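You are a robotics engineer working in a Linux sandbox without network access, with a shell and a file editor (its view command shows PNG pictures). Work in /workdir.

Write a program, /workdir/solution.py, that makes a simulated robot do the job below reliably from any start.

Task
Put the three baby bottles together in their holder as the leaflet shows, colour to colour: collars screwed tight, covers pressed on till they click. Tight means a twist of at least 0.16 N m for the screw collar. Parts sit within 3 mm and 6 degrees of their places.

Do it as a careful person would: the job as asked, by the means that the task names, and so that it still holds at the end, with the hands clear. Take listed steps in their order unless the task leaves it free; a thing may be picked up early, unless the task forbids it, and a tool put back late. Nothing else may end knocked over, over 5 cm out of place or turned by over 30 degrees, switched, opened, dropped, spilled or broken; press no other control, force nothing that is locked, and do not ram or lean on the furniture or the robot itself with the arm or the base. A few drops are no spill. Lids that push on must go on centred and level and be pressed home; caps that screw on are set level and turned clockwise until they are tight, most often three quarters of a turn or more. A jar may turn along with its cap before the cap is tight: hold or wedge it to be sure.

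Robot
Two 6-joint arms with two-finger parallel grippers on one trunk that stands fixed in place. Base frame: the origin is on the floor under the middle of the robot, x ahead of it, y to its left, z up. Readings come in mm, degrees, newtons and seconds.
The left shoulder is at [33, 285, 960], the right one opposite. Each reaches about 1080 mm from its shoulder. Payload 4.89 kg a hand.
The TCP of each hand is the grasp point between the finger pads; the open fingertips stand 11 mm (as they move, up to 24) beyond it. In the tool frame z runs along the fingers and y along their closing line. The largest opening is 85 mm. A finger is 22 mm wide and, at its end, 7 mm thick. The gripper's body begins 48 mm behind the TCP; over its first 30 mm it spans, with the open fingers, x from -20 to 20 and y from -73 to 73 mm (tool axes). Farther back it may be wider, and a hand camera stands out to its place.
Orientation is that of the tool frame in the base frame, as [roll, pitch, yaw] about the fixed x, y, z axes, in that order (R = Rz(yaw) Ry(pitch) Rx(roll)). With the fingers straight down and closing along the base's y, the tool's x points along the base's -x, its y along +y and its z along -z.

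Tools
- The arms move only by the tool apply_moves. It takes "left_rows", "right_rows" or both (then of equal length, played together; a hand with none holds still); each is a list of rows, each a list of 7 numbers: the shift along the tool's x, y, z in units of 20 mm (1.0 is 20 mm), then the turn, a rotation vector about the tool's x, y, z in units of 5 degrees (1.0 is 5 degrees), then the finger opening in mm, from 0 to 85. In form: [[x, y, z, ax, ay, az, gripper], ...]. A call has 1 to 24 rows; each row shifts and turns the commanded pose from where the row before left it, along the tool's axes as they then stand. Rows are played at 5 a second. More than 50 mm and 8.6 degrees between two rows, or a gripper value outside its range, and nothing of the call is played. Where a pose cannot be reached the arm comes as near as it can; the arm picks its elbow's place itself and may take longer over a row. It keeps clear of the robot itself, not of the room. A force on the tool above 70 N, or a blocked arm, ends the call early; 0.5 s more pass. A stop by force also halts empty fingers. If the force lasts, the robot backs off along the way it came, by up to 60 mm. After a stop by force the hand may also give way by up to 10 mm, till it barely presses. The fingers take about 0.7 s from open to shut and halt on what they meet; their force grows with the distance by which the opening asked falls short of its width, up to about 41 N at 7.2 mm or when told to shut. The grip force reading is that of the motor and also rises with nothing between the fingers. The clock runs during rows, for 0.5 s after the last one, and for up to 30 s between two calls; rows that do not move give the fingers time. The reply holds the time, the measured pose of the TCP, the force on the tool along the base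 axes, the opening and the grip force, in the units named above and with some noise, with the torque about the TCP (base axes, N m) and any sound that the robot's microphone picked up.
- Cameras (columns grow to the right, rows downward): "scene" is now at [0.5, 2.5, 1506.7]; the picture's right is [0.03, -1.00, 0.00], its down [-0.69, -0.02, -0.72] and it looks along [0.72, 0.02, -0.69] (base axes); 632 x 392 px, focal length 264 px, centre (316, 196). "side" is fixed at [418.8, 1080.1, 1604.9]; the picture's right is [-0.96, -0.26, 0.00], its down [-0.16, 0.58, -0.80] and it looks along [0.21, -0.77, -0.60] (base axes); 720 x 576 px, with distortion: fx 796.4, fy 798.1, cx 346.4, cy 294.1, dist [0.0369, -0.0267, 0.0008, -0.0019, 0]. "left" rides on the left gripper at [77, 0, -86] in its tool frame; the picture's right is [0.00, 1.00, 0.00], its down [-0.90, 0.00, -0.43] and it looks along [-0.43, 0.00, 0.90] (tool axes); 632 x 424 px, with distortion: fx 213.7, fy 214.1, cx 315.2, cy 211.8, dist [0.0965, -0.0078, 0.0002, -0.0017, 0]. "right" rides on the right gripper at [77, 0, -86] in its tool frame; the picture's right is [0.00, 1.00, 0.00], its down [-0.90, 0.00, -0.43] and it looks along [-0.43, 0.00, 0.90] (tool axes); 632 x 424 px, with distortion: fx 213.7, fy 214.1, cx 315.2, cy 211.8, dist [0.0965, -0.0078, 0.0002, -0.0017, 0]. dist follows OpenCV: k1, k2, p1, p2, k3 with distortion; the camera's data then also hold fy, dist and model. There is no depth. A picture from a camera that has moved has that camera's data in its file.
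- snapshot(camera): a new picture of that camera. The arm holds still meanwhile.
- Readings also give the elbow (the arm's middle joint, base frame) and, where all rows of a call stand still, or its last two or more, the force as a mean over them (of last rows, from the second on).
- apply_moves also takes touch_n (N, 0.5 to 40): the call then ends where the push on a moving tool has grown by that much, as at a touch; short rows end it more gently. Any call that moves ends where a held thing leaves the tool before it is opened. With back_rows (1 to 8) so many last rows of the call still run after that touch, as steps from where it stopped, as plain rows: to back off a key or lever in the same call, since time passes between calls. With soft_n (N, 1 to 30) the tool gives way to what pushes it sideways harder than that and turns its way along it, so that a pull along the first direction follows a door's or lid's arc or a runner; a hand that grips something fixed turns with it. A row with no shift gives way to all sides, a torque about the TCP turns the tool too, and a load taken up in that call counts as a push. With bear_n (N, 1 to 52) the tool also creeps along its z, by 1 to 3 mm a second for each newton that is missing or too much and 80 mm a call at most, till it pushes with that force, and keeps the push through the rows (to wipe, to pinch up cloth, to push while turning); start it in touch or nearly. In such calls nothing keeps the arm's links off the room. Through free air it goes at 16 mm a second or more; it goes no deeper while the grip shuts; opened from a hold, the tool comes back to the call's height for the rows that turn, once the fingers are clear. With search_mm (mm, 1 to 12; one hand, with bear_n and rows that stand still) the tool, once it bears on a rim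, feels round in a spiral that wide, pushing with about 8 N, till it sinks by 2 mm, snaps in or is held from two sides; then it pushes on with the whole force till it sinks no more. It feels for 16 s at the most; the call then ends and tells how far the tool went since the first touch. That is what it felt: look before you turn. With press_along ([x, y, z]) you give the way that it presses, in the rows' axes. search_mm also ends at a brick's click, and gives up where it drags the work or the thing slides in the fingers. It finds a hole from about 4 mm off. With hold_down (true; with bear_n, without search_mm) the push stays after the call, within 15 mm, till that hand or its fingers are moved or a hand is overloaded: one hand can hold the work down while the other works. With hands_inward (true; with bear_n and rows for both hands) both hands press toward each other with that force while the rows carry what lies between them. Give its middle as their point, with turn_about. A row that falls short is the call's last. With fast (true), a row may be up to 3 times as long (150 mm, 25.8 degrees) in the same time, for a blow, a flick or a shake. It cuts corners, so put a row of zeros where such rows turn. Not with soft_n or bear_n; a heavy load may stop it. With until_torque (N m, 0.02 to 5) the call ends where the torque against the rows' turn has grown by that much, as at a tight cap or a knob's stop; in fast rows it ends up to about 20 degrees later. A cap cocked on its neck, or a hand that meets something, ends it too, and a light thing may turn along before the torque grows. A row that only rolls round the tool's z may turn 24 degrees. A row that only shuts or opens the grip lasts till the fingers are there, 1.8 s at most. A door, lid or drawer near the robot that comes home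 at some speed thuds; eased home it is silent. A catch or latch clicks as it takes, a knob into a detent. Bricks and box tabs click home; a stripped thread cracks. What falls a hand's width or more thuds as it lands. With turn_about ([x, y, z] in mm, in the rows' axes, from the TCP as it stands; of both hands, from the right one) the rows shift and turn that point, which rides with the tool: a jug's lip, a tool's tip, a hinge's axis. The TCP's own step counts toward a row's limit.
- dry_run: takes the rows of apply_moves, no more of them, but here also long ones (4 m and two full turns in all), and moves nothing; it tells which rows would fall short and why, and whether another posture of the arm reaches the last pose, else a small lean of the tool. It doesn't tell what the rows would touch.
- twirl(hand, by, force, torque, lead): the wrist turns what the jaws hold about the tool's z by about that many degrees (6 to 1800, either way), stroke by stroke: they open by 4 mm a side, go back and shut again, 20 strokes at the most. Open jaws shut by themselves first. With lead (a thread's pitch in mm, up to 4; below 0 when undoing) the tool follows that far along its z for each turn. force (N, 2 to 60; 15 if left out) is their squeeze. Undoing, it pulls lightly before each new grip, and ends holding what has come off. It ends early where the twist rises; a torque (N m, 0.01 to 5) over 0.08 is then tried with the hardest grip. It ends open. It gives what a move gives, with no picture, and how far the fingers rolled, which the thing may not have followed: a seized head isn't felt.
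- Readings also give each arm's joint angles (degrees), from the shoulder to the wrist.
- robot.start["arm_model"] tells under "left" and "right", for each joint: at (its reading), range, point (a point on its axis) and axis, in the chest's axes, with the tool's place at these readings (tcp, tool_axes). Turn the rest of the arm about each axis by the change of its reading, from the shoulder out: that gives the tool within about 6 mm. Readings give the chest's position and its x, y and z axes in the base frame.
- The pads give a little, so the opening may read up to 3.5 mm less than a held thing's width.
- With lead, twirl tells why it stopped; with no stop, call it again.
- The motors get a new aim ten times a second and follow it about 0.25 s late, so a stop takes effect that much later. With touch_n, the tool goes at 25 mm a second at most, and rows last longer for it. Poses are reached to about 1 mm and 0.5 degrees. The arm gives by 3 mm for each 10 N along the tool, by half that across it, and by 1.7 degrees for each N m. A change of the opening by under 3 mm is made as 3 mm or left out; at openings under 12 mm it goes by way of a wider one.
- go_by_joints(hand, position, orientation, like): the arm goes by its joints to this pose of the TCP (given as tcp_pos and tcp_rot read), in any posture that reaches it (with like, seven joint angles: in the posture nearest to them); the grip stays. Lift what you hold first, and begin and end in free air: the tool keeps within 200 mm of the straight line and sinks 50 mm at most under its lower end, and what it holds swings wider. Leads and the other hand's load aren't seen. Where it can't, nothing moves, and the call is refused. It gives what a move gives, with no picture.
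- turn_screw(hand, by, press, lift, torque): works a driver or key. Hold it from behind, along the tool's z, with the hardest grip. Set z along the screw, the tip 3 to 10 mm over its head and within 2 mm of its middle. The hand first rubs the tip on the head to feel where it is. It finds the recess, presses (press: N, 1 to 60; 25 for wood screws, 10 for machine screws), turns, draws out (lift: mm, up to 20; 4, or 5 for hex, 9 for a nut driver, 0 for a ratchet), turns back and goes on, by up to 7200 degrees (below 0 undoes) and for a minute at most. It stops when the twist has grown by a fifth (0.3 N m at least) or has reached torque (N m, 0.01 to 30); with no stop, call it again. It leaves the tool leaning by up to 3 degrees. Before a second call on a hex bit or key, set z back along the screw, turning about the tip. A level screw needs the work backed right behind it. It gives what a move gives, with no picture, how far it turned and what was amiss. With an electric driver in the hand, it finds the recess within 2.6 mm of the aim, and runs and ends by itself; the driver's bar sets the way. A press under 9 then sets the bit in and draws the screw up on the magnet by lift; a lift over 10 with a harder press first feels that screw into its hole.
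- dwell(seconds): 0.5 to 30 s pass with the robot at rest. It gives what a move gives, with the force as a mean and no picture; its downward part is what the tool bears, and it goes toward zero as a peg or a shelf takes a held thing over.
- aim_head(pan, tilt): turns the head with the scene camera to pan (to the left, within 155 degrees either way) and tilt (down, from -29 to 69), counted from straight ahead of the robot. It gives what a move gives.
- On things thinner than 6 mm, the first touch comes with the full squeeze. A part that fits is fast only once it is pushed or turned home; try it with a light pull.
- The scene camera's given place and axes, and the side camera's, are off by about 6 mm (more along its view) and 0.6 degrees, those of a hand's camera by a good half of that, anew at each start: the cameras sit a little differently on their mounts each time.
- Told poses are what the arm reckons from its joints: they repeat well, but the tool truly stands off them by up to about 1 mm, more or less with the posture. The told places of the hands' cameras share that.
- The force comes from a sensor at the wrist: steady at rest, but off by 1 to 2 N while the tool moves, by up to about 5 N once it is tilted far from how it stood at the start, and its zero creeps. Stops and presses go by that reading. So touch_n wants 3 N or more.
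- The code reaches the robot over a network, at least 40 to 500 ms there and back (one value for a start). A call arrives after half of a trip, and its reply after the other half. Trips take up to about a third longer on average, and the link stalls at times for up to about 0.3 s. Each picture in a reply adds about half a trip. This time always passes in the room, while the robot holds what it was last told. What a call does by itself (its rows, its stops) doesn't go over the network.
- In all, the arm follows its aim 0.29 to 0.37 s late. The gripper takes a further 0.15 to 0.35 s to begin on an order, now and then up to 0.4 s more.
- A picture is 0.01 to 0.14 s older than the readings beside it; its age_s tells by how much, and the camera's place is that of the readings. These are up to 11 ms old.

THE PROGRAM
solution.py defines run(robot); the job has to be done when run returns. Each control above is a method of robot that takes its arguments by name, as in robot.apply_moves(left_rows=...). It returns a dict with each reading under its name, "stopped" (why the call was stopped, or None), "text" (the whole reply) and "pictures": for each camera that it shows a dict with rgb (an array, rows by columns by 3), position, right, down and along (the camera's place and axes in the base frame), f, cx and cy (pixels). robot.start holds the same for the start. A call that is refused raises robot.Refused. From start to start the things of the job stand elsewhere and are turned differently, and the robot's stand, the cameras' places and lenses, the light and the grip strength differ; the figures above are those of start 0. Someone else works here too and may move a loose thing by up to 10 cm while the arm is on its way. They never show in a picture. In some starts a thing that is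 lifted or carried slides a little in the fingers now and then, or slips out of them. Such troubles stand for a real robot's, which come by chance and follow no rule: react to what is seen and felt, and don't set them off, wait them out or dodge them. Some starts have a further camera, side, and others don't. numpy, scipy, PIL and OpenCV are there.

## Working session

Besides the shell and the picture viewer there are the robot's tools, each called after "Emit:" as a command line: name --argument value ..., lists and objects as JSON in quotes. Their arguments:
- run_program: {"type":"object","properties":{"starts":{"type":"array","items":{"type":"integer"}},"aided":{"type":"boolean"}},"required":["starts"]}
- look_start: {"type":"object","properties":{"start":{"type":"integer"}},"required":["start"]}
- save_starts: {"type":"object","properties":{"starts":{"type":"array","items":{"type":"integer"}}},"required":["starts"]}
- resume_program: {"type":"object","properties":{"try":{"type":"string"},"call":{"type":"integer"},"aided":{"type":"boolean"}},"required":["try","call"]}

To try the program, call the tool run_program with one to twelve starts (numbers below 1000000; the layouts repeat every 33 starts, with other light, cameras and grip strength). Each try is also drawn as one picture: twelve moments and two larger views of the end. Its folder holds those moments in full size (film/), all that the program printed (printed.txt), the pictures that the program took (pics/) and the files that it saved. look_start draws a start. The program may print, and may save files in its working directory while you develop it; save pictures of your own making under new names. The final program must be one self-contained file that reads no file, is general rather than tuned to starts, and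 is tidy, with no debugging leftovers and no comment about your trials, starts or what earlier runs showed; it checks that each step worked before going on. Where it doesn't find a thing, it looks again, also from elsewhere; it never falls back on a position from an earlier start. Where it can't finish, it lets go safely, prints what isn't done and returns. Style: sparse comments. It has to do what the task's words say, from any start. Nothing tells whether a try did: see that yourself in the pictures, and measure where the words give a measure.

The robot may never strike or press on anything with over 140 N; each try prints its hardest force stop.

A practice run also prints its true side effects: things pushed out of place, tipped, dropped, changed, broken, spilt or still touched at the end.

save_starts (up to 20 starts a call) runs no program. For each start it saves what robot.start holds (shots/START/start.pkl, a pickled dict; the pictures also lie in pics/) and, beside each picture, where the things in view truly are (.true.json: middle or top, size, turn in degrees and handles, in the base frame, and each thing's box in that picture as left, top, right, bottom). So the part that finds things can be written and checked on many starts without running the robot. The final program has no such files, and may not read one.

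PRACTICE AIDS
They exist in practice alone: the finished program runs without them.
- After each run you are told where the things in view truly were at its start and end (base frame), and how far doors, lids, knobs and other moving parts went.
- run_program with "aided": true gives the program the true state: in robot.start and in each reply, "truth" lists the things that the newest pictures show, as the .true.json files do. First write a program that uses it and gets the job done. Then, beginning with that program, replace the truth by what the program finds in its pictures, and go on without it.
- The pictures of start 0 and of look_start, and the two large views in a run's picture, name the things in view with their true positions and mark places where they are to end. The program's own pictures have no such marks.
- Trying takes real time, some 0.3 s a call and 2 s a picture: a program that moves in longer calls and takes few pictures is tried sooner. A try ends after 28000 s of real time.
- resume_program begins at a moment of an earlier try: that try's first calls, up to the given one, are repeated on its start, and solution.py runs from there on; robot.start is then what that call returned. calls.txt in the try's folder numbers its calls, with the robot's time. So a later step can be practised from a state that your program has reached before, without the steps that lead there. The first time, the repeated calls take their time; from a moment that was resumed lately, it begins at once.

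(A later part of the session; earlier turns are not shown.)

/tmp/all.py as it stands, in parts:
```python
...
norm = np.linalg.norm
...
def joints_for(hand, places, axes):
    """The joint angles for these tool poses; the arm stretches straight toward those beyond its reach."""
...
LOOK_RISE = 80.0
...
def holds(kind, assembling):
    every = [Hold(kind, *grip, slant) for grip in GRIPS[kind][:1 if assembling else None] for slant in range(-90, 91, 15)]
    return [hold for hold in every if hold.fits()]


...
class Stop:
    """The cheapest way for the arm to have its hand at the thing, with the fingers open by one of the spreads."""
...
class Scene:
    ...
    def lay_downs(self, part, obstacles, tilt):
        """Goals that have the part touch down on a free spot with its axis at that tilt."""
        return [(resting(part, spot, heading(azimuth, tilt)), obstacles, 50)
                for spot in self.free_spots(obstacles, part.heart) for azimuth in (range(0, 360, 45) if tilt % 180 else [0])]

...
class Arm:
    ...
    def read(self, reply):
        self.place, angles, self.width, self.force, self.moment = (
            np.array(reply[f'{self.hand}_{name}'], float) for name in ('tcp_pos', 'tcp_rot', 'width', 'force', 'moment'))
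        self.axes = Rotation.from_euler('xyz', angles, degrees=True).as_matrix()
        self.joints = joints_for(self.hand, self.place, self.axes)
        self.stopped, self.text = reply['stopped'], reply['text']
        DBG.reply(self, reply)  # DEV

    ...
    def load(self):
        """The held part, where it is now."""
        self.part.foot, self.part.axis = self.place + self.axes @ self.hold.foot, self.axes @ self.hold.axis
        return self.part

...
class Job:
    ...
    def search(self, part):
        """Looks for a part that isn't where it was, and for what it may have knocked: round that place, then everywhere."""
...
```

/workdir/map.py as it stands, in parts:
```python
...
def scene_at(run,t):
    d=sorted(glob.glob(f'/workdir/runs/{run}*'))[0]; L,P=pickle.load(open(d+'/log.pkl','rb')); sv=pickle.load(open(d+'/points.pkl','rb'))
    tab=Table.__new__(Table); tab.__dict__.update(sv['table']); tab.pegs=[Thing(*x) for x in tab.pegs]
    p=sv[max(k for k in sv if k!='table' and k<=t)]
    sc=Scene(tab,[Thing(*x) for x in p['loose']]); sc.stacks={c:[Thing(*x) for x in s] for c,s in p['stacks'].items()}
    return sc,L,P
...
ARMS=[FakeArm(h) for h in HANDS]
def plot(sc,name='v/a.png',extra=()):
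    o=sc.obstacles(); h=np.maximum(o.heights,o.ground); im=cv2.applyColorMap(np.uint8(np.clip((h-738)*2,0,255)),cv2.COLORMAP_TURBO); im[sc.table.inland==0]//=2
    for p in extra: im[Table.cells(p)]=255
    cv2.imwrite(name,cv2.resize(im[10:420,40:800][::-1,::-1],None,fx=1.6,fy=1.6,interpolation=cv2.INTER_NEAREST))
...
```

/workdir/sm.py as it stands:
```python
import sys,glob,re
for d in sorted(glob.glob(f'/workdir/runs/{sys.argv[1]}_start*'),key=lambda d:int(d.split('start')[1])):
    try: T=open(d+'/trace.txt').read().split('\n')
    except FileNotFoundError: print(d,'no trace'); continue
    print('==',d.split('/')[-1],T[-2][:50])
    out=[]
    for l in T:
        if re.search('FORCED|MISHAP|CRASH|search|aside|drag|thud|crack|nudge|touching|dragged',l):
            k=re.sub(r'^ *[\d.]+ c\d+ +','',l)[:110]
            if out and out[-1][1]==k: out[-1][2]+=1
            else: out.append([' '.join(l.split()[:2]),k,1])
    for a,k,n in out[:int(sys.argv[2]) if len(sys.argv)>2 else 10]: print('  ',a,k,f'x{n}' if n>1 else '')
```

Emit:
run_program --starts '[47,48,49,50,51,52]' --aided true

```text
start 47: the program ran to its end; ended at 1277 s after 560 calls; force stops 0; side effects: none; picture: runs/027_start47/film.png
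truly, at the start (base frame, mm): bottle holder middle [701.0, 30.0, 755.0], turned -159.0 degrees; feeding bottle middle [779.0, 368.0, 799.0], turned 130.0 degrees; vent tube middle [732.0, -161.0, 760.0], turned -48.0 degrees; rubber teat middle [658.0, -141.0, 768.0], turned 170.0 degrees; feeding bottle middle [870.0, 377.0, 799.0], turned -65.0 degrees; vent tube middle [663.0, -385.0, 756.0], turned 17.0 degrees; rubber teat middle [688.0, -252.0, 768.0], turned -173.0 degrees; feeding bottle middle [571.0, 315.0, 799.0], turned -70.0 degrees; vent tube middle [826.0, -410.0, 782.0], turned 65.0 degrees; rubber teat middle [756.0, -346.0, 768.0], turned 20.0 degrees; screw collar middle [547.0, -377.0, 756.0], turned -136.0 degrees; teat cover middle [555.0, 192.0, 767.0], turned 16.0 degrees; screw collar middle [567.0, -182.0, 758.0], turned 167.0 degrees; teat cover middle [805.0, 458.0, 771.0], turned 74.0 degrees; screw collar middle [586.0, -276.0, 758.0], turned -176.0 degrees; teat cover middle [784.0, 281.0, 771.0], turned -46.0 degrees
truly, at the end (base frame, mm): bottle holder middle [701.0, 31.0, 755.0], turned -159.0 degrees; feeding bottle middle [781.0, 62.0, 803.0], turned 78.0 degrees; vent tube middle [621.0, -2.0, 828.0], turned -175.0 degrees; rubber teat middle [702.0, 31.0, 876.0], turned 128.0 degrees; feeding bottle middle [702.0, 30.0, 803.0], turned -136.0 degrees; vent tube middle [782.0, 63.0, 828.0], turned 138.0 degrees; rubber teat middle [621.0, -1.0, 876.0], turned 162.0 degrees; feeding bottle middle [622.0, -1.0, 803.0], turned -151.0 degrees; vent tube middle [702.0, 31.0, 828.0], turned 102.0 degrees; rubber teat middle [782.0, 63.0, 876.0], turned -97.0 degrees; screw collar middle [781.0, 62.0, 854.0], turned -20.0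 degrees; teat cover middle [781.0, 62.0, 880.0], turned -40.0 degrees; screw collar middle [702.0, 30.0, 854.0], turned 10.0 degrees; teat cover middle [702.0, 30.0, 880.0], turned 13.0 degrees; screw collar middle [622.0, -1.0, 854.0], turned -62.0 degrees; teat cover middle [622.0, -1.0, 880.0], turned -46.0 degrees
Note: the teat slipped out of the fingers.
Note: the teat slipped out of the fingers.
Note: the teat slipped out of the fingers.
The three bottles are assembled.

start 48: the program ran to its end; ended at 1512 s after 760 calls; force stops 0; side effects: bb bottle yellow on the floor; picture: runs/027_start48/film.png
truly, at the start (base frame, mm): bottle holder middle [710.0, 47.0, 755.0], turned -69.0 degrees; feeding bottle middle [885.0, 279.0, 799.0], turned 18.0 degrees; vent tube middle [851.0, -141.0, 757.0], turned -49.0 degrees; rubber teat middle [768.0, -132.0, 766.0], turned 14.0 degrees; feeding bottle middle [629.0, 247.0, 799.0], turned 126.0 degrees; vent tube middle [653.0, -366.0, 761.0], turned 164.0 degrees; rubber teat middle [904.0, -215.0, 768.0], turned -100.0 degrees; feeding bottle middle [833.0, 535.0, 766.0], turned 1.0 degrees; vent tube middle [842.0, -382.0, 756.0], turned 8.0 degrees; rubber teat middle [726.0, -202.0, 768.0], turned -166.0 degrees; screw collar middle [934.0, -374.0, 756.0], turned 115.0 degrees; teat cover middle [590.0, 363.0, 767.0], turned 137.0 degrees; screw collar middle [602.0, -154.0, 755.0], turned 97.0 degrees; teat cover middle [769.0, 342.0, 771.0], turned -46.0 degrees; screw collar middle [582.0, -364.0, 754.0], turned -142.0 degrees; teat cover middle [688.0, 386.0, 771.0], turned 103.0 degrees
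truly, at the end (base frame, mm): bottle holder middle [710.0, 47.0, 755.0], turned -69.0 degrees; feeding bottle middle [680.0, 127.0, 803.0], turned 18.0 degrees; vent tube middle [853.0, -143.0, 757.0], turned -50.0 degrees; rubber teat middle [711.0, 46.0, 876.0], turned 14.0 degrees; feeding bottle middle [711.0, 47.0, 803.0], turned -105.0 degrees; vent tube middle [712.0, 46.0, 828.0], turned 102.0 degrees; rubber teat middle [681.0, 127.0, 876.0], turned -100.0 degrees; feeding bottle middle [901.0, 871.0, 25.0], turned 173.0 degrees; vent tube middle [681.0, 128.0, 828.0], turned 153.0 degrees; rubber teat middle [726.0, -202.0, 768.0], turned -166.0 degrees; screw collar middle [680.0, 127.0, 854.0], turned 169.0 degrees; teat cover middle [680.0, 127.0, 880.0], turned -172.0 degrees; screw collar middle [711.0, 47.0, 854.0], turned -48.0 degrees; teat cover middle [711.0, 47.0, 880.0], turned -91.0 degrees; screw collar middle [582.0, -364.0, 754.0], turned -142.0 degrees; teat cover middle [688.0, 386.0, 771.0], turned 103.0 degrees
Note: the bottle slipped out of the fingers.
Note: the bottle slipped out of the fingers.
Note: the collar slipped out of the fingers.
Note: the collar slipped out of the fingers.
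Note: the collar slipped out of the fingers.
Note: the cover slipped out of the fingers.
Not done: no bottle on the yellow place; no vent on the yellow place; no teat on the yellow place; no collar on the yellow place; no cover on the yellow place.

start 49: the program ran to its end; ended at 1317 s after 595 calls; force stops 0; side effects: none; picture: runs/027_start49/film.png
truly, at the start (base frame, mm): bottle holder middle [697.0, 37.0, 755.0], turned 7.0 degrees; feeding bottle middle [673.0, 249.0, 799.0], turned 177.0 degrees; vent tube middle [734.0, -233.0, 761.0], turned 164.0 degrees; rubber teat middle [634.0, -195.0, 768.0], turned 21.0 degrees; feeding bottle middle [508.0, 240.0, 799.0], turned 162.0 degrees; vent tube middle [841.0, -320.0, 782.0], turned -20.0 degrees; rubber teat middle [732.0, -321.0, 768.0], turned 53.0 degrees; feeding bottle middle [761.0, 380.0, 799.0], turned -36.0 degrees; vent tube middle [807.0, -268.0, 756.0], turned 105.0 degrees; rubber teat middle [846.0, -396.0, 764.0], turned -67.0 degrees; screw collar middle [580.0, -435.0, 758.0], turned 30.0 degrees; teat cover middle [562.0, 148.0, 771.0], turned 168.0 degrees; screw collar middle [560.0, -202.0, 758.0], turned -22.0 degrees; teat cover middle [658.0, 408.0, 769.0], turned 54.0 degrees; screw collar middle [763.0, -470.0, 754.0], turned -175.0 degrees; teat cover middle [751.0, 273.0, 771.0], turned -25.0 degrees
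truly, at the end (base frame, mm): bottle holder middle [698.0, 38.0, 755.0], turned 7.0 degrees; feeding bottle middle [613.0, 28.0, 803.0], turned 152.0 degrees; vent tube middle [698.0, 39.0, 828.0], turned 93.0 degrees; rubber teat middle [698.0, 38.0, 876.0], turned 41.0 degrees; feeding bottle middle [698.0, 38.0, 803.0], turned 100.0 degrees; vent tube middle [783.0, 49.0, 828.0], turned -17.0 degrees; rubber teat middle [783.0, 49.0, 876.0], turned 87.0 degrees; feeding bottle middle [784.0, 49.0, 803.0], turned -79.0 degrees; vent tube middle [613.0, 28.0, 828.0], turned -95.0 degrees; rubber teat middle [613.0, 28.0, 876.0], turned -27.0 degrees; screw collar middle [613.0, 28.0, 854.0], turned -77.0 degrees; teat cover middle [613.0, 28.0, 880.0], turned 148.0 degrees; screw collar middle [698.0, 38.0, 854.0], turned 153.0 degrees; teat cover middle [698.0, 38.0, 880.0], turned -28.0 degrees; screw collar middle [784.0, 49.0, 854.0], turned 79.0 degrees; teat cover middle [784.0, 49.0, 880.0], turned -55.0 degrees
Note: the vent slipped out of the fingers.
Note: the teat slipped out of the fingers.
Note: the teat slipped out of the fingers.
Note: the collar slipped out of the fingers.
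Note: the collar slipped out of the fingers.
Note: the cover slipped out of the fingers.
The three bottles are assembled.

start 50: the program ran to its end; ended at 1306 s after 662 calls; force stops 0; side effects: none; picture: runs/027_start50/film.png
truly, at the start (base frame, mm): bottle holder middle [756.0, 119.0, 755.0], turned 36.0 degrees; feeding bottle middle [804.0, 488.0, 799.0], turned -82.0 degrees; vent tube middle [812.0, -16.0, 756.0], turned 25.0 degrees; rubber teat middle [579.0, -45.0, 768.0], turned -139.0 degrees; feeding bottle middle [660.0, 268.0, 766.0], turned 166.0 degrees; vent tube middle [902.0, -223.0, 782.0], turned 90.0 degrees; rubber teat middle [802.0, -192.0, 768.0], turned 57.0 degrees; feeding bottle middle [694.0, 478.0, 799.0], turned 8.0 degrees; vent tube middle [622.0, -114.0, 761.0], turned -4.0 degrees; rubber teat middle [534.0, -296.0, 760.0], turned 131.0 degrees; screw collar middle [592.0, -197.0, 758.0], turned -75.0 degrees; teat cover middle [855.0, 294.0, 767.0], turned -179.0 degrees; screw collar middle [891.0, -67.0, 755.0], turned -149.0 degrees; teat cover middle [590.0, 489.0, 771.0], turned -4.0 degrees; screw collar middle [712.0, -317.0, 755.0], turned -72.0 degrees; teat cover middle [704.0, 565.0, 771.0], turned -11.0 degrees
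truly, at the end (base frame, mm): bottle holder middle [757.0, 119.0, 755.0], turned 36.0 degrees; feeding bottle middle [688.0, 68.0, 803.0], turned -84.0 degrees; vent tube middle [688.0, 67.0, 828.0], turned 7.0 degrees; rubber teat middle [757.0, 120.0, 876.0], turned -123.0 degrees; feeding bottle middle [757.0, 119.0, 803.0], turned -119.0 degrees; vent tube middle [757.0, 119.0, 828.0], turned 135.0 degrees; rubber teat middle [827.0, 169.0, 876.0], turned 25.0 degrees; feeding bottle middle [827.0, 170.0, 803.0], turned -100.0 degrees; vent tube middle [827.0, 169.0, 828.0], turned 29.0 degrees; rubber teat middle [688.0, 67.0, 876.0], turned -166.0 degrees; screw collar middle [688.0, 68.0, 854.0], turned 103.0 degrees; teat cover middle [688.0, 68.0, 880.0], turned -173.0 degrees; screw collar middle [1157.0, 191.0, 765.0], turned 95.0 degrees; teat cover middle [590.0, 489.0, 771.0], turned -4.0 degrees; screw collar middle [827.0, 170.0, 854.0], turned 134.0 degrees; teat cover middle [827.0, 170.0, 880.0], turned -41.0 degrees
Note: the bottle slipped out of the fingers.
Note: the vent slipped out of the fingers.
Note: the collar slipped out of the fingers.
Not done: no collar on the pink place; no cover on the pink place.

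start 51: the program ran to its end; ended at 1084 s after 516 calls; force stops 0; side effects: none; picture: runs/027_start51/film.png
truly, at the start (base frame, mm): bottle holder middle [816.0, 91.0, 755.0], turned -14.0 degrees; feeding bottle middle [816.0, 426.0, 799.0], turned -55.0 degrees; vent tube middle [838.0, -61.0, 756.0], turned -141.0 degrees; rubber teat middle [739.0, -82.0, 768.0], turned -101.0 degrees; feeding bottle middle [922.0, 280.0, 799.0], turned 0.0 degrees; vent tube middle [911.0, -258.0, 782.0], turned -79.0 degrees; rubber teat middle [843.0, -237.0, 768.0], turned -119.0 degrees; feeding bottle middle [899.0, 575.0, 766.0], turned -4.0 degrees; vent tube middle [908.0, -168.0, 782.0], turned 34.0 degrees; rubber teat middle [666.0, -379.0, 760.0], turned -64.0 degrees; screw collar middle [738.0, -202.0, 758.0], turned -78.0 degrees; teat cover middle [665.0, 299.0, 771.0], turned 107.0 degrees; screw collar middle [632.0, -78.0, 758.0], turned -47.0 degrees; teat cover middle [638.0, 380.0, 771.0], turned 64.0 degrees; screw collar middle [810.0, -369.0, 750.0], turned 96.0 degrees; teat cover middle [740.0, 522.0, 768.0], turned -32.0 degrees
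truly, at the end (base frame, mm): bottle holder middle [792.0, 105.0, 755.0], turned -14.0 degrees; feeding bottle middle [709.0, 126.0, 803.0], turned -63.0 degrees; vent tube middle [798.0, -4.0, 782.0], turned 162.0 degrees; rubber teat middle [793.0, 104.0, 876.0], turned -99.0 degrees; feeding bottle middle [793.0, 104.0, 803.0], turned 12.0 degrees; vent tube middle [709.0, 126.0, 828.0], turned -52.0 degrees; rubber teat middle [709.0, 126.0, 876.0], turned -138.0 degrees; feeding bottle middle [875.0, 83.0, 803.0], turned -119.0 degrees; vent tube middle [793.0, 104.0, 828.0], turned 16.0 degrees; rubber teat middle [666.0, -379.0, 760.0], turned -64.0 degrees; screw collar middle [709.0, 126.0, 854.0], turned 141.0 degrees; teat cover middle [709.0, 126.0, 880.0], turned 107.0 degrees; screw collar middle [793.0, 104.0, 854.0], turned 159.0 degrees; teat cover middle [793.0, 104.0, 880.0], turned 4.0 degrees; screw collar middle [810.0, -369.0, 750.0], turned 96.0 degrees; teat cover middle [740.0, 522.0, 768.0], turned -31.0 degrees
Note: the bottle slipped out of the fingers.
Note: the bottle slipped out of the fingers.
Note: the vent slipped out of the fingers.
Note: the right arm was held up.
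Note: the blue vent is out of reach.
Note: the right arm was held up.
Note: the teat slipped out of the fingers.
Note: the teat slipped out of the fingers.
Not done: no vent on the yellow place; no teat on the yellow place; no collar on the yellow place; no cover on the yellow place.

start 52: the program ran to its end; ended at 1403 s after 674 calls; force stops 0; side effects: bb vent on the floor; picture: runs/027_start52/film.png
truly, at the start (base frame, mm): bottle holder middle [634.0, 2.0, 755.0], turned 34.0 degrees; feeding bottle middle [516.0, 326.0, 799.0], turned -162.0 degrees; vent tube middle [807.0, -136.0, 782.0], turned -42.0 degrees; rubber teat middle [737.0, -153.0, 768.0], turned 14.0 degrees; feeding bottle middle [780.0, 259.0, 799.0], turned 173.0 degrees; vent tube middle [828.0, -284.0, 757.0], turned -88.0 degrees; rubber teat middle [721.0, -283.0, 768.0], turned 101.0 degrees; feeding bottle middle [699.0, 437.0, 799.0], turned -13.0 degrees; vent tube middle [643.0, -421.0, 782.0], turned 20.0 degrees; rubber teat middle [614.0, -316.0, 768.0], turned 37.0 degrees; screw collar middle [504.0, -423.0, 754.0], turned -7.0 degrees; teat cover middle [617.0, 214.0, 771.0], turned -67.0 degrees; screw collar middle [660.0, -156.0, 758.0], turned 60.0 degrees; teat cover middle [662.0, 332.0, 771.0], turned 83.0 degrees; screw collar middle [508.0, -313.0, 758.0], turned 71.0 degrees; teat cover middle [794.0, 411.0, 771.0], turned -120.0 degrees
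truly, at the end (base frame, mm): bottle holder middle [634.0, 3.0, 755.0], turned 34.0 degrees; feeding bottle middle [563.0, -45.0, 803.0], turned 102.0 degrees; vent tube middle [563.0, -44.0, 828.0], turned -22.0 degrees; rubber teat middle [563.0, -45.0, 876.0], turned 67.0 degrees; feeding bottle middle [633.0, 2.0, 803.0], turned 143.0 degrees; vent tube middle [533.0, -825.0, 13.0], turned 176.0 degrees; rubber teat middle [721.0, -283.0, 768.0], turned 101.0 degrees; feeding bottle middle [705.0, 50.0, 803.0], turned -97.0 degrees; vent tube middle [705.0, 51.0, 828.0], turned -119.0 degrees; rubber teat middle [705.0, 51.0, 876.0], turned 87.0 degrees; screw collar middle [563.0, -45.0, 854.0], turned -116.0 degrees; teat cover middle [563.0, -45.0, 880.0], turned -106.0 degrees; screw collar middle [660.0, -156.0, 758.0], turned 60.0 degrees; teat cover middle [662.0, 332.0, 771.0], turned 83.0 degrees; screw collar middle [705.0, 50.0, 854.0], turned -38.0 degrees; teat cover middle [705.0, 50.0, 880.0], turned -177.0 degrees
Note: the vent slipped out of the fingers.
Note: the vent slipped out of the fingers.
Note: the teat slipped out of the fingers.
Note: a cover has been moved.
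Not done: no vent on the pink place; no teat on the pink place; no collar on the pink place; no cover on the pink place.
```

```bash
cd /workdir && python sm.py 027 16 | grep -v "MISHAP the .* slipped" | cut -c1-150
```

```text
== 027_start47 1277.0 c560 END real 881.39 cpu 79.00
   496.5 c222 FORCED DROP beige teat 
   521.5 c232 search 1 [<beige teat [ 793.9 -244.6  767.8] t1 s1.15>] 
   545.1 c243 FORCED DROP beige teat 
   571.5 c253 search 1 [<beige teat [ 655.9 -127.   752.7] t113 s1.10>] 
   571.5 c253 nudge <beige teat [ 655.9 -127.   752.7] t113 s1.10> right [30. 52.  0.] 0.00 
   584.8 c256 touching [-1.  -0.  -3.1] stop22 touch [-0.5  0.4  1.4] 
   588.4 c257 dragged [29.  52.2 -8.3] None [-0.1 -0.5  0.6] 
   616.1 c268 search 1 [<beige teat [ 669.7 -114.6  752.4] t112 s0.96>] 
   616.1 c268 plan aside <beige teat [ 669.7 -114.6  752.4] t112 s0.96> right 90 3.99 9.05 <beige teat [ 690.  -228.   775.9 
   688.7 c297 search 1 [<beige teat [ 697.5 -236.7  767.6] t1 s1.09>] 
   715.6 c311 FORCED DROP beige teat 
== 027_start48 1512.0 c760 END real 1074.54 cpu 178.10
   98.5 c37 TEXT heard: thud stop11 the held thing left the tool; the commanded pose is now the measured one 
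   100.0 c38 TEXT heard: thud, thud 
   115.3 c46 search 1 [] 
   213.6 c96 search hunt [[bottle yellow]] 
   255.8 c116 search 1 [<pink bottle [754.7 180.9 767.9] t96 s0.77>] 
   430.4 c210 search hunt [[bottle yellow]] x3
   856.9 c434 FORCED DROP green collar 
   878.8 c444 search 1 [<green collar [ 889.5 -387.9  758.3] t180 s0.56>] 
   878.8 c444 plan aside <green collar [ 889.5 -387.9  758.3] t180 s0.56> right -30 6.71 8.49 <green collar [ 690.  -318.    
   942.0 c473 search 1 [<green collar [ 688.3 -319.6  772.5] t90 s0.75>] 
   969.9 c485 FORCED DROP green collar 
   990.5 c494 search 1 [<green collar [ 666.  -289.5  758.5] t179 s0.65>] 
== 027_start49 1317.0 c595 END real 927.37 cpu 95.76
   401.8 c182 FORCED DROP beige teat 
   425.1 c192 search 1 [<beige teat [801.6  -8.7 753.1] t113 s0.84>] 
   519.9 c235 FORCED DROP beige teat 
   541.5 c244 nudge <beige teat [801.6  -8.7 753.1] t113 s0.84> right [ 15.5 -58.    0. ] 24.00 
   552.9 c247 touching [ 1.1  0.3 -5.3] stop22 touch [ 0.5 -0.4 -0.4] 
   556.5 c248 dragged [ 16.3 -58.  -16.6] None [ 0.4 -0.6 -1.2] 
   585.3 c259 search 1 [<beige teat [792.7 -26.7 752.6] t114 s0.97>] 
   585.3 c259 nudge <beige teat [792.7 -26.7 752.6] t114 s0.97> right [ 15.5 -58.    0. ] 0.00 
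   597.1 c262 touching [ 0.8  0.1 -3.1] stop21 touch [ 0.1 -0.6  0.5] 
   600.5 c263 dragged [ 16.7 -58.7 -11.6] None [-0.1  0.3 -0.1] 
   627.8 c274 search 1 [<beige teat [783.9 -37.5 753.6] t114 s0.98>] 
   627.8 c274 nudge <beige teat [783.9 -37.5 753.6] t114 s0.98> right [ -0. -60.   0.] 0.00 
   639.6 c277 touching [ 0.3 -0.4 -5.2] stop22 touch [-0.2 -0.5  0.3] 
== 027_start50 1306.1 c662 END real 944.56 cpu 115.22
   119.5 c49 search 1 [<pink bottle [546.7 194.1 764.8] t90 s0.77>] 
   465.3 c235 plan aside <beige teat [ 802.7 -192.6  767.8] t0 s1.09> right 0 4.30 0.59 <beige teat [ 676.  -124.   768.8] t 
   518.3 c262 search 1 [<beige teat [ 676.1 -123.9  767.8] t0 s1.10>] 
   605.1 c306 FORCED DROP pink collar 
   625.1 c315 search 1 [] 
   727.5 c368 search hunt [[collar pink]] x4
== 027_start51 1083.5 c516 END real 737.65 cpu 93.37
   46.1 c26 drag [-24.2  14.    0. ] left 0.77 
   141.7 c57 FORCED DROP yellow bottle 
   162.3 c66 search 1 [<yellow bottle [924.9 604.7 764.9] t91 s0.73>] 
   162.3 c66 plan aside <yellow bottle [924.9 604.7 764.9] t91 s0.73> left -60 5.29 9.16 <yellow bottle [770. 328. 800.] t0 
   184.7 c76 FORCED DROP yellow bottle 
   205.6 c85 search 1 [<yellow bottle [973.7 590.4 765.1] t91 s0.71>] 
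   205.6 c85 plan aside <yellow bottle [973.7 590.4 765.1] t91 s0.71> left 75 13.90 16.36 <yellow bottle [770. 328. 800.] t 
   270.2 c112 search 1 [<yellow bottle [769.2 328.6 800.1] t0 s0.61>] 
   445.5 c204 search 1 [<blue vent [798.1  -4.  782.5] t180 s0.79>] 
   516.7 c240 nudge <blue vent [798.1  -4.  782.5] t180 s0.79> right [-58.   15.5   0. ] 12.00 
   523.3 c243 MISHAP the right arm was held up 
   573.1 c269 search hunt [] 
   593.3 c277 search 1 [<blue vent [798.1  -4.  782.4] t180 s0.79>] 
== 027_start52 1402.6 c674 END real 962.53 cpu 142.76
   200.9 c94 plan aside <blue vent [ 827.4 -284.   757.1] t70 s0.73> right 75 1.70 0.63 <blue vent [ 780.  -480.   753.7] t 
   268.8 c123 search 1 [<blue vent [ 779.4 -482.3  753.2] t78 s0.72>] 
   289.5 c134 FORCED DROP blue vent 
   312.2 c144 search 2 [<blue vent [ 621.  -384.9  758.4] t72 s0.75>] 
   365.6 c170 search hunt [] 
   384.8 c179 FORCED DROP blue vent 
   388.5 c180 TEXT heard: thud 
   402.9 c189 search 1 [] 
   511.6 c240 search hunt [[vent blue]] x4
   978.5 c456 FORCED DROP beige teat 
   1001.9 c467 search 1 [<beige teat [ 735.7 -154.1  768.1] t1 s1.10>] 
   1350.2 c647 search 1 [<yellow cover [742.4 410.3 771.2] t1 s0.81>] 
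   1350.2 c647 MISHAP a cover has been moved 
```

```bash
cd /workdir && cat > t_drops.py <<'EOF'
import dev; from dev import *
# every drop: where it was let go, how fast, where it ended
import re
rows=[]
for d in sorted(glob.glob('runs/02[2-9]_start*')+glob.glob('runs/0[3-9]?_start*')):
    if not os.path.exists(d+'/log.pkl'): continue
    L,P=pickle.load(open(d+'/log.pkl','rb')); T=open(d+'/trace.txt').read().split('\n'); R=[l for l in L if l[0]=='reply']
    for k,l in enumerate(T):
        m=re.search(r'MISHAP the (\w+) slipped',l)
        if not m: continue
        t=float(l.split()[0]); forced=any('FORCED' in x for x in T[max(k-4,0):k]); r=[x for x in R if x[1]<=t+.05][-1]; prev=[x for x in R if x[1]<r[1] and x[2]==r[2]][-1]
        nxt=next((x for x in T[k+1:] if re.search('search|plan|END',x)),''); 
        f=re.findall(r'<\w+ %s \[([^\]]*)\] t(\d+)'%m[1],nxt) if 'search' in nxt else []
        dist=int(norm(np.array(f[0][0].split(),float)[:2]-r[3][:2])) if f else ('LOST' if 'search' in nxt else 'stack')
        rows.append((m[1],forced,d[5:],t,r[3].round(),dist,f[0][1] if f else ''))
for r in sorted(rows,key=lambda r:(r[1],r[0])): print(*r)
EOF
python t_drops.py | cut -c1-110
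```

```text
bottle False 023_start12 165.0 [823. 474. 905.] 86 91
bottle False 027_start48 100.0 [ 809.  557. 1134.] LOST 
bottle False 027_start48 239.5 [710.  46. 936.] 141 96
bottle False 027_start50 103.1 [755. 120. 879.] 220 90
collar False 024_start15 785.0 [ 727. -123.  938.] 66 1
collar False 025_start33 1318.6 [ 656. -211.  858.] 6 180
collar False 027_start49 1043.8 [ 649. -164.  933.] 75 1
teat False 023_start1 413.6 [796. -16. 948.] stack 
teat False 025_start39 414.0 [775. -33. 902.] 98 0
vent False 022_start4 426.7 [627.  28. 992.] LOST 
vent False 022_start9 412.0 [ 829. -204.  918.] 26 77
vent False 023_start1 283.6 [ 832. -342.  990.] 15 77
vent False 024_start15 286.6 [671. 115. 896.] stack 
vent False 025_start38 348.7 [792. -68. 925.] 105 84
vent False 027_start49 339.4 [783.  44. 894.] stack 
vent False 027_start50 280.0 [696.  53. 888.] stack 
vent False 027_start51 428.6 [808. -20. 855.] 18 180
bottle True 025_start35 99.1 [828. 623. 986.] LOST 
bottle True 025_start35 237.5 [798.  69. 880.] stack 
bottle True 025_start38 94.3 [884. 258. 860.] 28 90
bottle True 025_start38 193.1 [717. 537. 957.] 141 90
bottle True 025_start41 121.2 [779. 259. 917.] 83 90
bottle True 025_start41 234.7 [670. 143. 826.] 28 91
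bottle True 025_start41 282.2 [668. 142. 924.] 26 90
bottle True 027_start51 145.7 [877. 602. 986.] 47 91
bottle True 027_start51 188.5 [902. 596. 960.] 71 91
collar True 025_start33 1263.6 [ 606. -148.  940.] 76 179
collar True 025_start33 1365.6 [ 698. -217.  812.] 21 179
collar True 025_start33 1410.4 [ 709. -246.  823.] 53 179
collar True 026_start37 679.2 [798.  29. 927.] stack 
collar True 026_start37 785.1 [712.  32. 927.] stack 
collar True 026_start44 864.3 [ 567. -177.  850.] 3 12
collar True 026_start44 908.7 [570.   4. 926.] stack 
collar True 026_start44 1088.1 [ 719. -165.  936.] 110 2
collar True 026_start45 787.5 [496. -90. 938.] LOST 
collar True 026_start45 1033.5 [ 507. -217.  935.] 1 1
collar True 026_start46 1065.9 [ 590. -130.  940.] 61 179
collar True 027_start48 860.8 [ 939. -381.  922.] 49 180
collar True 027_start48 973.4 [ 676. -306.  987.] 19 179
collar True 027_start48 1028.9 [ 715. -307.  822.] 32 180
collar True 027_start49 906.5 [ 557. -202.  854.] 0 1
collar True 027_start50 608.6 [830.  45. 940.] LOST 
cover True 025_start35 1055.3 [722.  28. 938.] stack 
cover True 025_start38 991.7 [695. 117. 931.] stack 
cover True 026_start34 1035.5 [756. 238. 951.] 77 0
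cover True 026_start37 931.5 [800.  29. 941.] 214 0
cover True 026_start37 1010.7 [711.  31. 940.] LOST 
cover True 026_start44 1220.8 [570.   4. 933.] stack 
cover True 026_start44 1318.2 [735. -48. 932.] stack 
cover True 027_start48 1291.4 [680. 128. 940.] LOST 
cover True 027_start49 1181.1 [698.  38. 932.] stack 
teat True 025_start33 614.1 [725.  38. 929.] LOST 
teat True 025_start33 809.6 [ 809. -169.  859.] 1 1
teat True 025_start35 817.7 [796.  66. 925.] stack 
teat True 025_start38 579.4 [ 802. -152.  905.] 113 16
teat True 025_start39 467.3 [582. 195. 921.] stack 
teat True 025_start39 528.6 [667. 182. 921.] stack 
teat True 025_start41 680.5 [771. 171. 926.] 100 0
teat True 025_start41 731.8 [ 774. -156.  931.] 94 0
teat True 025_start41 777.3 [806.  35. 930.] stack 
teat True 025_start42 422.9 [750.  50. 930.] 85 114
teat True 025_start42 1158.7 [772. 186. 976.] 158 111
teat True 026_start34 489.9 [ 680. -172.  856.] 1 0
teat True 026_start34 591.5 [ 854. -191.  949.] 0 1
teat True 026_start34 636.5 [729. 102. 920.] stack 
teat True 026_start37 426.2 [ 703. -159.  880.] 0 1
teat True 026_start43 360.2 [ 780. -480.  913.] 67 108
teat True 026_start43 499.8 [793. -37. 922.] stack 
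teat True 026_start43 578.9 [ 747. -348.  856.] 2 1
teat True 026_start43 622.9 [662.  72. 920.] stack 
teat True 026_start44 682.2 [733. -49. 921.] stack 
teat True 026_start45 444.0 [ 750. -432.  889.] 78 25
teat True 026_start45 493.5 [646. 114. 929.] 135 113
teat True 026_start46 391.7 [ 736. -313.  913.] 135 113
teat True 026_start46 510.5 [759.  55. 929.] 115 113
teat True 026_start46 558.9 [ 776. -310.  910.] 88 1
teat True 026_start46 602.9 [760.  56. 922.] 115 113
teat True 026_start46 784.1 [822. 100. 935.] 251 113
teat True 027_start47 500.6 [ 812. -153.  913.] 93 1
teat True 027_start47 549.9 [778.  62. 931.] 224 113
teat True 027_start47 718.7 [779.  61. 922.] stack 
teat True 027_start49 406.7 [696.  34. 930.] 114 113
teat True 027_start49 523.2 [781.  46. 923.] 73 114
teat True 027_start51 642.8 [ 843. -236.  856.] 0 0
teat True 027_start51 735.1 [738. -82. 889.] 1 1
teat True 027_start52 982.1 [ 737. -153.  888.] 1 1
vent True 025_start33 358.3 [875.  96. 984.] 196 77
vent True 025_start33 453.4 [ 934. -377.  958.] 52 77
vent True 025_start33 518.3 [ 940. -210.  920.] 18 77
vent True 025_start38 487.5 [ 637. -474.  895.] 52 77
vent True 025_start41 559.5 [ 677. -321.  957.] 20 78
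vent True 027_start52 292.9 [ 758. -359.  932.] 139 72
vent True 027_start52 388.5 [ 530. -513.  859.] LOST 
```

```bash
cd /workdir && grep -v " stack \|CHECK" runs/027_start48/trace.txt | cut -c1-170 | awk '$1>40 && $1<101'; echo; grep -v " stack \|CHECK" runs/027_start51/trace.txt | cut -c1-170 | awk '$1>405 && $1<625'; cat > t_high.py <<'EOF'
import dev; from dev import *
import re
out=collections.defaultdict(list)
for d in sorted(glob.glob('runs/02[2-9]_start*')+glob.glob('runs/0[3-9]?_start*')):
    if not os.path.exists(d+'/log.pkl') or len(sys.argv)>1 and d[5:8]<sys.argv[1]: continue
    L,P=pickle.load(open(d+'/log.pkl','rb')); T=open(d+'/trace.txt').read().split('\n'); R=[l for l in L if l[0]=='reply']
    kind=t0=None
    for l in T:
        m=re.search(r'plan( aside)? <\w+ (\w+) [^>]*t(\d+) s[^>]*> (\w+) (-?\d+)',l)
        if m: kind,slant,t0=m[2],int(m[5]),None
        if ' gripped ' in l and kind: t0=float(l.split()[0])
        if t0 and re.search(' lowered | laid |slipped',l):
            t=float(l.split()[0]); z=max(r[3][2] for r in R if t0<=r[1]<=t+.05)
            out[kind,abs(slant)>40].append((int(z),round(t-t0),d[5:])); t0=None
for k in sorted(out):
    z=np.array([o[0] for o in out[k]]); print(k,len(z),np.percentile(z,[10,50,90,100]),'secs',np.percentile([o[1] for o in out[k]],[10,50,90]),sorted(out[k])[-3:])
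EOF
python t_high.py
```

```text
  42.0 c26 survey 18 [[-1.   2.9  2.2 -0.1 -0.3  0.3] [-0.   0.9  1.7 -0.3 -0.2 -0.2]]
  42.0 c26 plan <yellow bottle [832.7 534.3 765.6] t90 s0.73> left -45 6.90 4.35 
  84.1 c30    p12 target yellow bottle s0.82/122 d [-0.1  1.7  0. ] a0.5 err [-0.4  1.  -0.3] tilt 90/90
  91.2 c34 at part [0.86 0.57 0.07] None
  93.2 c35 gripped 48.30 [ 0.9 -0.6  2.3]
  98.5 c37    TEXT heard: thud stop11 the held thing left the tool; the commanded pose is now the measured one
 100.0 c38    TEXT heard: thud, thud
 100.0 c38 MISHAP the bottle slipped out of the fingers

 415.3 c188    p46 target blue vent s0.74/121 d [ 0.1 -0.2 -0.1] a0.8 err [ 0.5 -0.1  0.7] tilt 84/84
 423.3 c192 at part [-0.26  0.31  0.35] None
 425.1 c193 gripped 20.10 [-0.3 -0.1 -0.1]
 427.0 c194    TEXT stop7 the held thing left the tool; the commanded pose is now the measured one
 428.6 c195 MISHAP the vent slipped out of the fingers
 445.5 c204 search 1 [<blue vent [798.1  -4.  782.5] t180 s0.79>]
 445.5 c204 plan <blue vent [ 911.9 -258.4  783. ] t1 s0.73> right 0 1.64 1.96 
 452.1 c206    p51 target blue vent s0.82/72 d [0.  0.  0.1] a0.4 err [ 0.7 -0.5  1. ] tilt 1/0
 460.1 c210 at part [ 0.45  0.51 -0.26] None
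 461.6 c211 gripped 19.50 [-0.2 -0.5  0.2]
 468.9 c215    p52 hold blue vent s0.65/74 d [-0.2  0.3 -0. ] a2.0 err [ 1.7 -1.3  0.5] tilt 2/1
 468.9 c215    p52 holder green bottle s0.55/98 d [ 1.  -0.9 -0. ] a0.0 err [ 1.1 -0.6 -0. ] tilt 0/0
 478.4 c219 lowered [ 0.01 -0.12  1.11] stop22 touch [-0.6 -0.5  1.8] 19.50
 482.4 c222    p53 holder green bottle s0.22/88 d [-0.1 -0.4 -0. ] a0.0 err [ 1. -1. -0.] tilt 0/0
 482.4 c222    p53 placed blue vent s0.87/60 d [-0.  -0.1 -0.2] a1.1 err [ 1.  -0.6 -0.2] tilt 1/0
 482.4 c222    p53 holder blue vent s0.49/148 d [-0.  0. -0.] a0.0 err [ 1. -0. -0.] tilt 0/0
 482.4 c222 plan <blue vent [ 907.8 -168.2  782.7] t0 s0.69> right 15 0.91 1.54 
 487.1 c224    p54 target blue vent s0.87/61 d [-0.2 -0.3  0. ] a0.3 err [-0.4 -0.6  0.7] tilt 0/0
 495.1 c228 at part [-0.3  -0.88  0.71] None
 496.8 c229 gripped 20.10 [-0.8 -0.3  1.1]
 503.3 c233    p55 hold blue vent s0.83/45 d [-0.1 -0.  -0.1] a0.2 err [ 0.3 -0.6  0.3] tilt 0/1
 503.3 c233    p55 holder pink bottle s0.50/82 d [-0.7  0.3  0.1] a0.0 err [ 0.2 -0.3  0. ] tilt 0/0
 513.0 c237 lowered [-0.11 -0.29  0.65] stop22 touch [ 0.1 -0.1  2.6] 20.10
 516.7 c240    p56 holder pink bottle s0.32/84 d [-0.1  0.2  0.1] a0.0 err [ 0.1 -0.1  0.1] tilt 0/0
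 516.7 c240    p56 placed blue vent s0.87/52 d [-0.8 -0.9 -0.3] a1.9 err [-0.5 -0.5 -0.3] tilt 2/0
 516.7 c240    p56 holder blue vent s0.54/142 d [-0.7 -0.7  0.1] a0.0 err [0.4 0.2 0.1] tilt 0/0
 516.7 c240 nudge <blue vent [798.1  -4.  782.5] t180 s0.79> right [-58.   15.5   0. ] 12.00
 523.3 c243 MISHAP the right arm was held up
 573.1 c269 search hunt []
 593.3 c277 search 1 [<blue vent [798.1  -4.  782.4] t180 s0.79>]
 593.3 c277 MISHAP the blue vent is out of reach
 593.3 c277 nudge <blue vent [798.1  -4.  782.4] t180 s0.79> right [-58.   15.5   0. ] 0.00
 603.4 c280 MISHAP the right arm was held up
 621.3 c289    p76 placed blue vent s0.84/204 d [-0.1 -0.2  0.6] a1.4 err [-0.1  0.6  0.6] tilt 1/0
 621.3 c289    p76 placed blue vent s0.83/196 d [-0.5 -0.5  0.5] a0.6 err [0.6 0.2 0.5] tilt 1/0
 621.3 c289 plan <beige teat [ 843.1 -236.7  767.8] t0 s1.00> right 0 19.88 7.59 
('bottle', False) 93 [ 935.  936.  965. 1131.] secs [14.  17.  19.8] [(967, 16, '027_start50'), (1130, 65, '022_start4'), (1131, 55, '022_start6')]
('bottle', True) 35 [ 899.  938. 1009. 1177.] secs [ 6.  18.  21.6] [(1028, 21, '022_start4'), (1133, 7, '027_start48'), (1177, 25, '024_start15')]
('collar', False) 106 [933. 934. 939. 978.] secs [ 8.5 16.  18. ] [(942, 16, '024_start17'), (946, 18, '022_start0'), (978, 16, '026_start46')]
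('collar', True) 8 [856.8 875.  983.2 986. ] secs [ 5.4 15.5 19.3] [(952, 19, '025_start33'), (982, 20, '027_start48'), (986, 6, '027_start48')]
('cover', False) 94 [938.  939.5 948.7 953. ] secs [13. 16. 19.] [(950, 16, '023_start1'), (951, 8, '026_start34'), (953, 16, '026_start46')]
('cover', True) 1 [985. 985. 985. 985.] secs [17. 17. 17.] [(985, 17, '027_start48')]
('teat', False) 123 [915.6 929.  947.8 965. ] secs [ 8. 14. 16.] [(964, 15, '025_start41'), (964, 16, '025_start41'), (965, 12, '025_start41')]
('teat', True) 20 [849.  850.  921.2 976. ] secs [ 9.8 11.  19. ] [(921, 19, '026_start45'), (923, 15, '023_start1'), (976, 6, '025_start42')]
('vent', False) 68 [ 945.6  968.   990.  1130. ] secs [ 9.4 17.  21. ] [(1019, 19, '022_start7'), (1050, 16, '026_start44'), (1130, 130, '023_start7')]
('vent', True) 67 [ 894.  985. 1017. 1130.] secs [12.6 18.  22.8] [(1018, 20, '024_start36'), (1019, 16, '025_start38'), (1130, 61, '022_start6')]
```

```bash
cd /workdir && sed -n 240,246p runs/027_start51/calls.txt | cut -c1-200; cat > t_y7.py <<'EOF'
import dev; from dev import *
from map import scene_at, ARMS, plot
sc,L,P=scene_at('027_start51',240)
for l in L:
    if l[0]=='reply' and 515<l[1]<540: print(l[1],l[2],l[3],l[4][:,2],l[4][:,0],l[5],l[6],joints_for(l[2],l[3],l[4]).round(),l[8])
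part=[t for t in sc.loose if t.kind=='vent'][0]; print(part.foot,part.axis,part.heart,part.lowest)
around=sc.around(part)
for arm in ARMS:
    for h in holds('vent',False):
        s=Stop(arm,h,part,around,(20,9),LOOK_RISE)
        if s.cost<np.inf:
            n=[min(Stop(arm,h,*g[:2],(12,),g[2]).cost for g in sc.lay_downs(part,around,tilt)) for tilt in (77,100,127)]
            print(arm.hand,h.width,h.slant,h.foot.round(),round(s.cost,1),np.round(n,1))
plot(sc,extra=[part.heart])
EOF
python t_y7.py
```

```text
240 516.9 s snapshot
241 520.0 s apply_moves
242 521.5 s apply_moves
243 523.3 s apply_moves
244 529.0 s apply_moves
245 531.8 s apply_moves
246 532.0 s snapshot
516.7 right [788.4 102.1 979.1] [ 0.18  0.19 -0.97] [0.68 0.69 0.26] 32.3 [-0.8 -0.2  0.1] [ 26.  52.  42. 109.  85. 161.] []
520.0 right [796.8  -2.9 887.8] [-0.1   0.18 -0.98] [0.87 0.49 0.  ] 0.0 [-0.4 -0.4  0.9] [ 17.  56.  45.  98.  78. 167.] []
521.5 right [798.8  -1.9 847.8] [-0.09  0.19 -0.98] [0.87 0.49 0.01] 0.0 [-2.7 -0.5 32.9] [ 17.  57.  47. 103.  78. 167.] []
523.3 right [797.9  -2.4 897.4] [-0.1   0.18 -0.98] [ 0.87  0.49 -0.  ] 85.1 [-0.7 -0.1  0.3] [ 17.  56.  43.  96.  78. 167.] []
529.0 right [ 469.  -538.3 1130.8] [ 0. -0. -1.] [-1.    0.01 -0.  ] 85.1 [ 0.6 -0.1  0.4] [-34. -12. 102.  91.  90. -34.] []
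531.8 left [ 640.6  359.5 1030.2] [ 0.  0. -1.] [-1. -0. -0.] 85.1 [0.1 0.8 0.9] [ -7.  12.  93. 105.  90.  -7.] []
535.2 left [ 689.2  270.3 1000.1] [-0.  0. -1.] [-0.35 -0.94  0.  ] 85.1 [0.2 0.6 0.7] [  1.  22.  85. 106.  90.  71.] []
538.4 left [620.2 229.9 959.7] [ 0.18  0.03 -0.98] [-0.97 -0.17 -0.18] 85.1 [-0.2  0.8  0.6] [  7.  13. 106. 129.  93.  17.] []
[798.2   -4.   824.49] [-0.  0. -1.] [798.06  -3.97 756.49] 740.4722996425364
left 8 -45 [-30.   0. -17.] 4.3 [inf 2.8 0.7]
left 8 -30 [-20.   0. -25.] 2.2 [inf 6.  1.5]
left 8 -15 [-10.   0. -30.] 1.1 [ inf 10.9  3.2]
left 8 0 [  0.   0. -34.] 0.9 [inf inf 6.2]
left 8 15 [ 10.   0. -30.] 1.4 [inf inf 3.4]
left 8 30 [ 20.   0. -25.] 3.0 [inf 7.1 1.6]
left 8 45 [ 30.   0. -17.] 5.1 [inf 3.  0.7]
left 8 60 [38.  0. -6.] 14.2 [inf 1.4 0.7]
right 8 -45 [-30.   0. -17.] 4.3 [inf 2.7 0.7]
right 8 -30 [-20.   0. -25.] 2.2 [inf 4.9 1.5]
right 8 -15 [-10.   0. -30.] 1.1 [ inf 12.2  3.1]
right 8 0 [  0.   0. -34.] 0.8 [inf inf 5.9]
right 8 15 [ 10.   0. -30.] 1.4 [inf inf 3.6]
right 8 30 [ 20.   0. -25.] 3.0 [inf 7.5 1.7]
right 8 45 [ 30.   0. -17.] 5.0 [inf 3.2 0.7]
```

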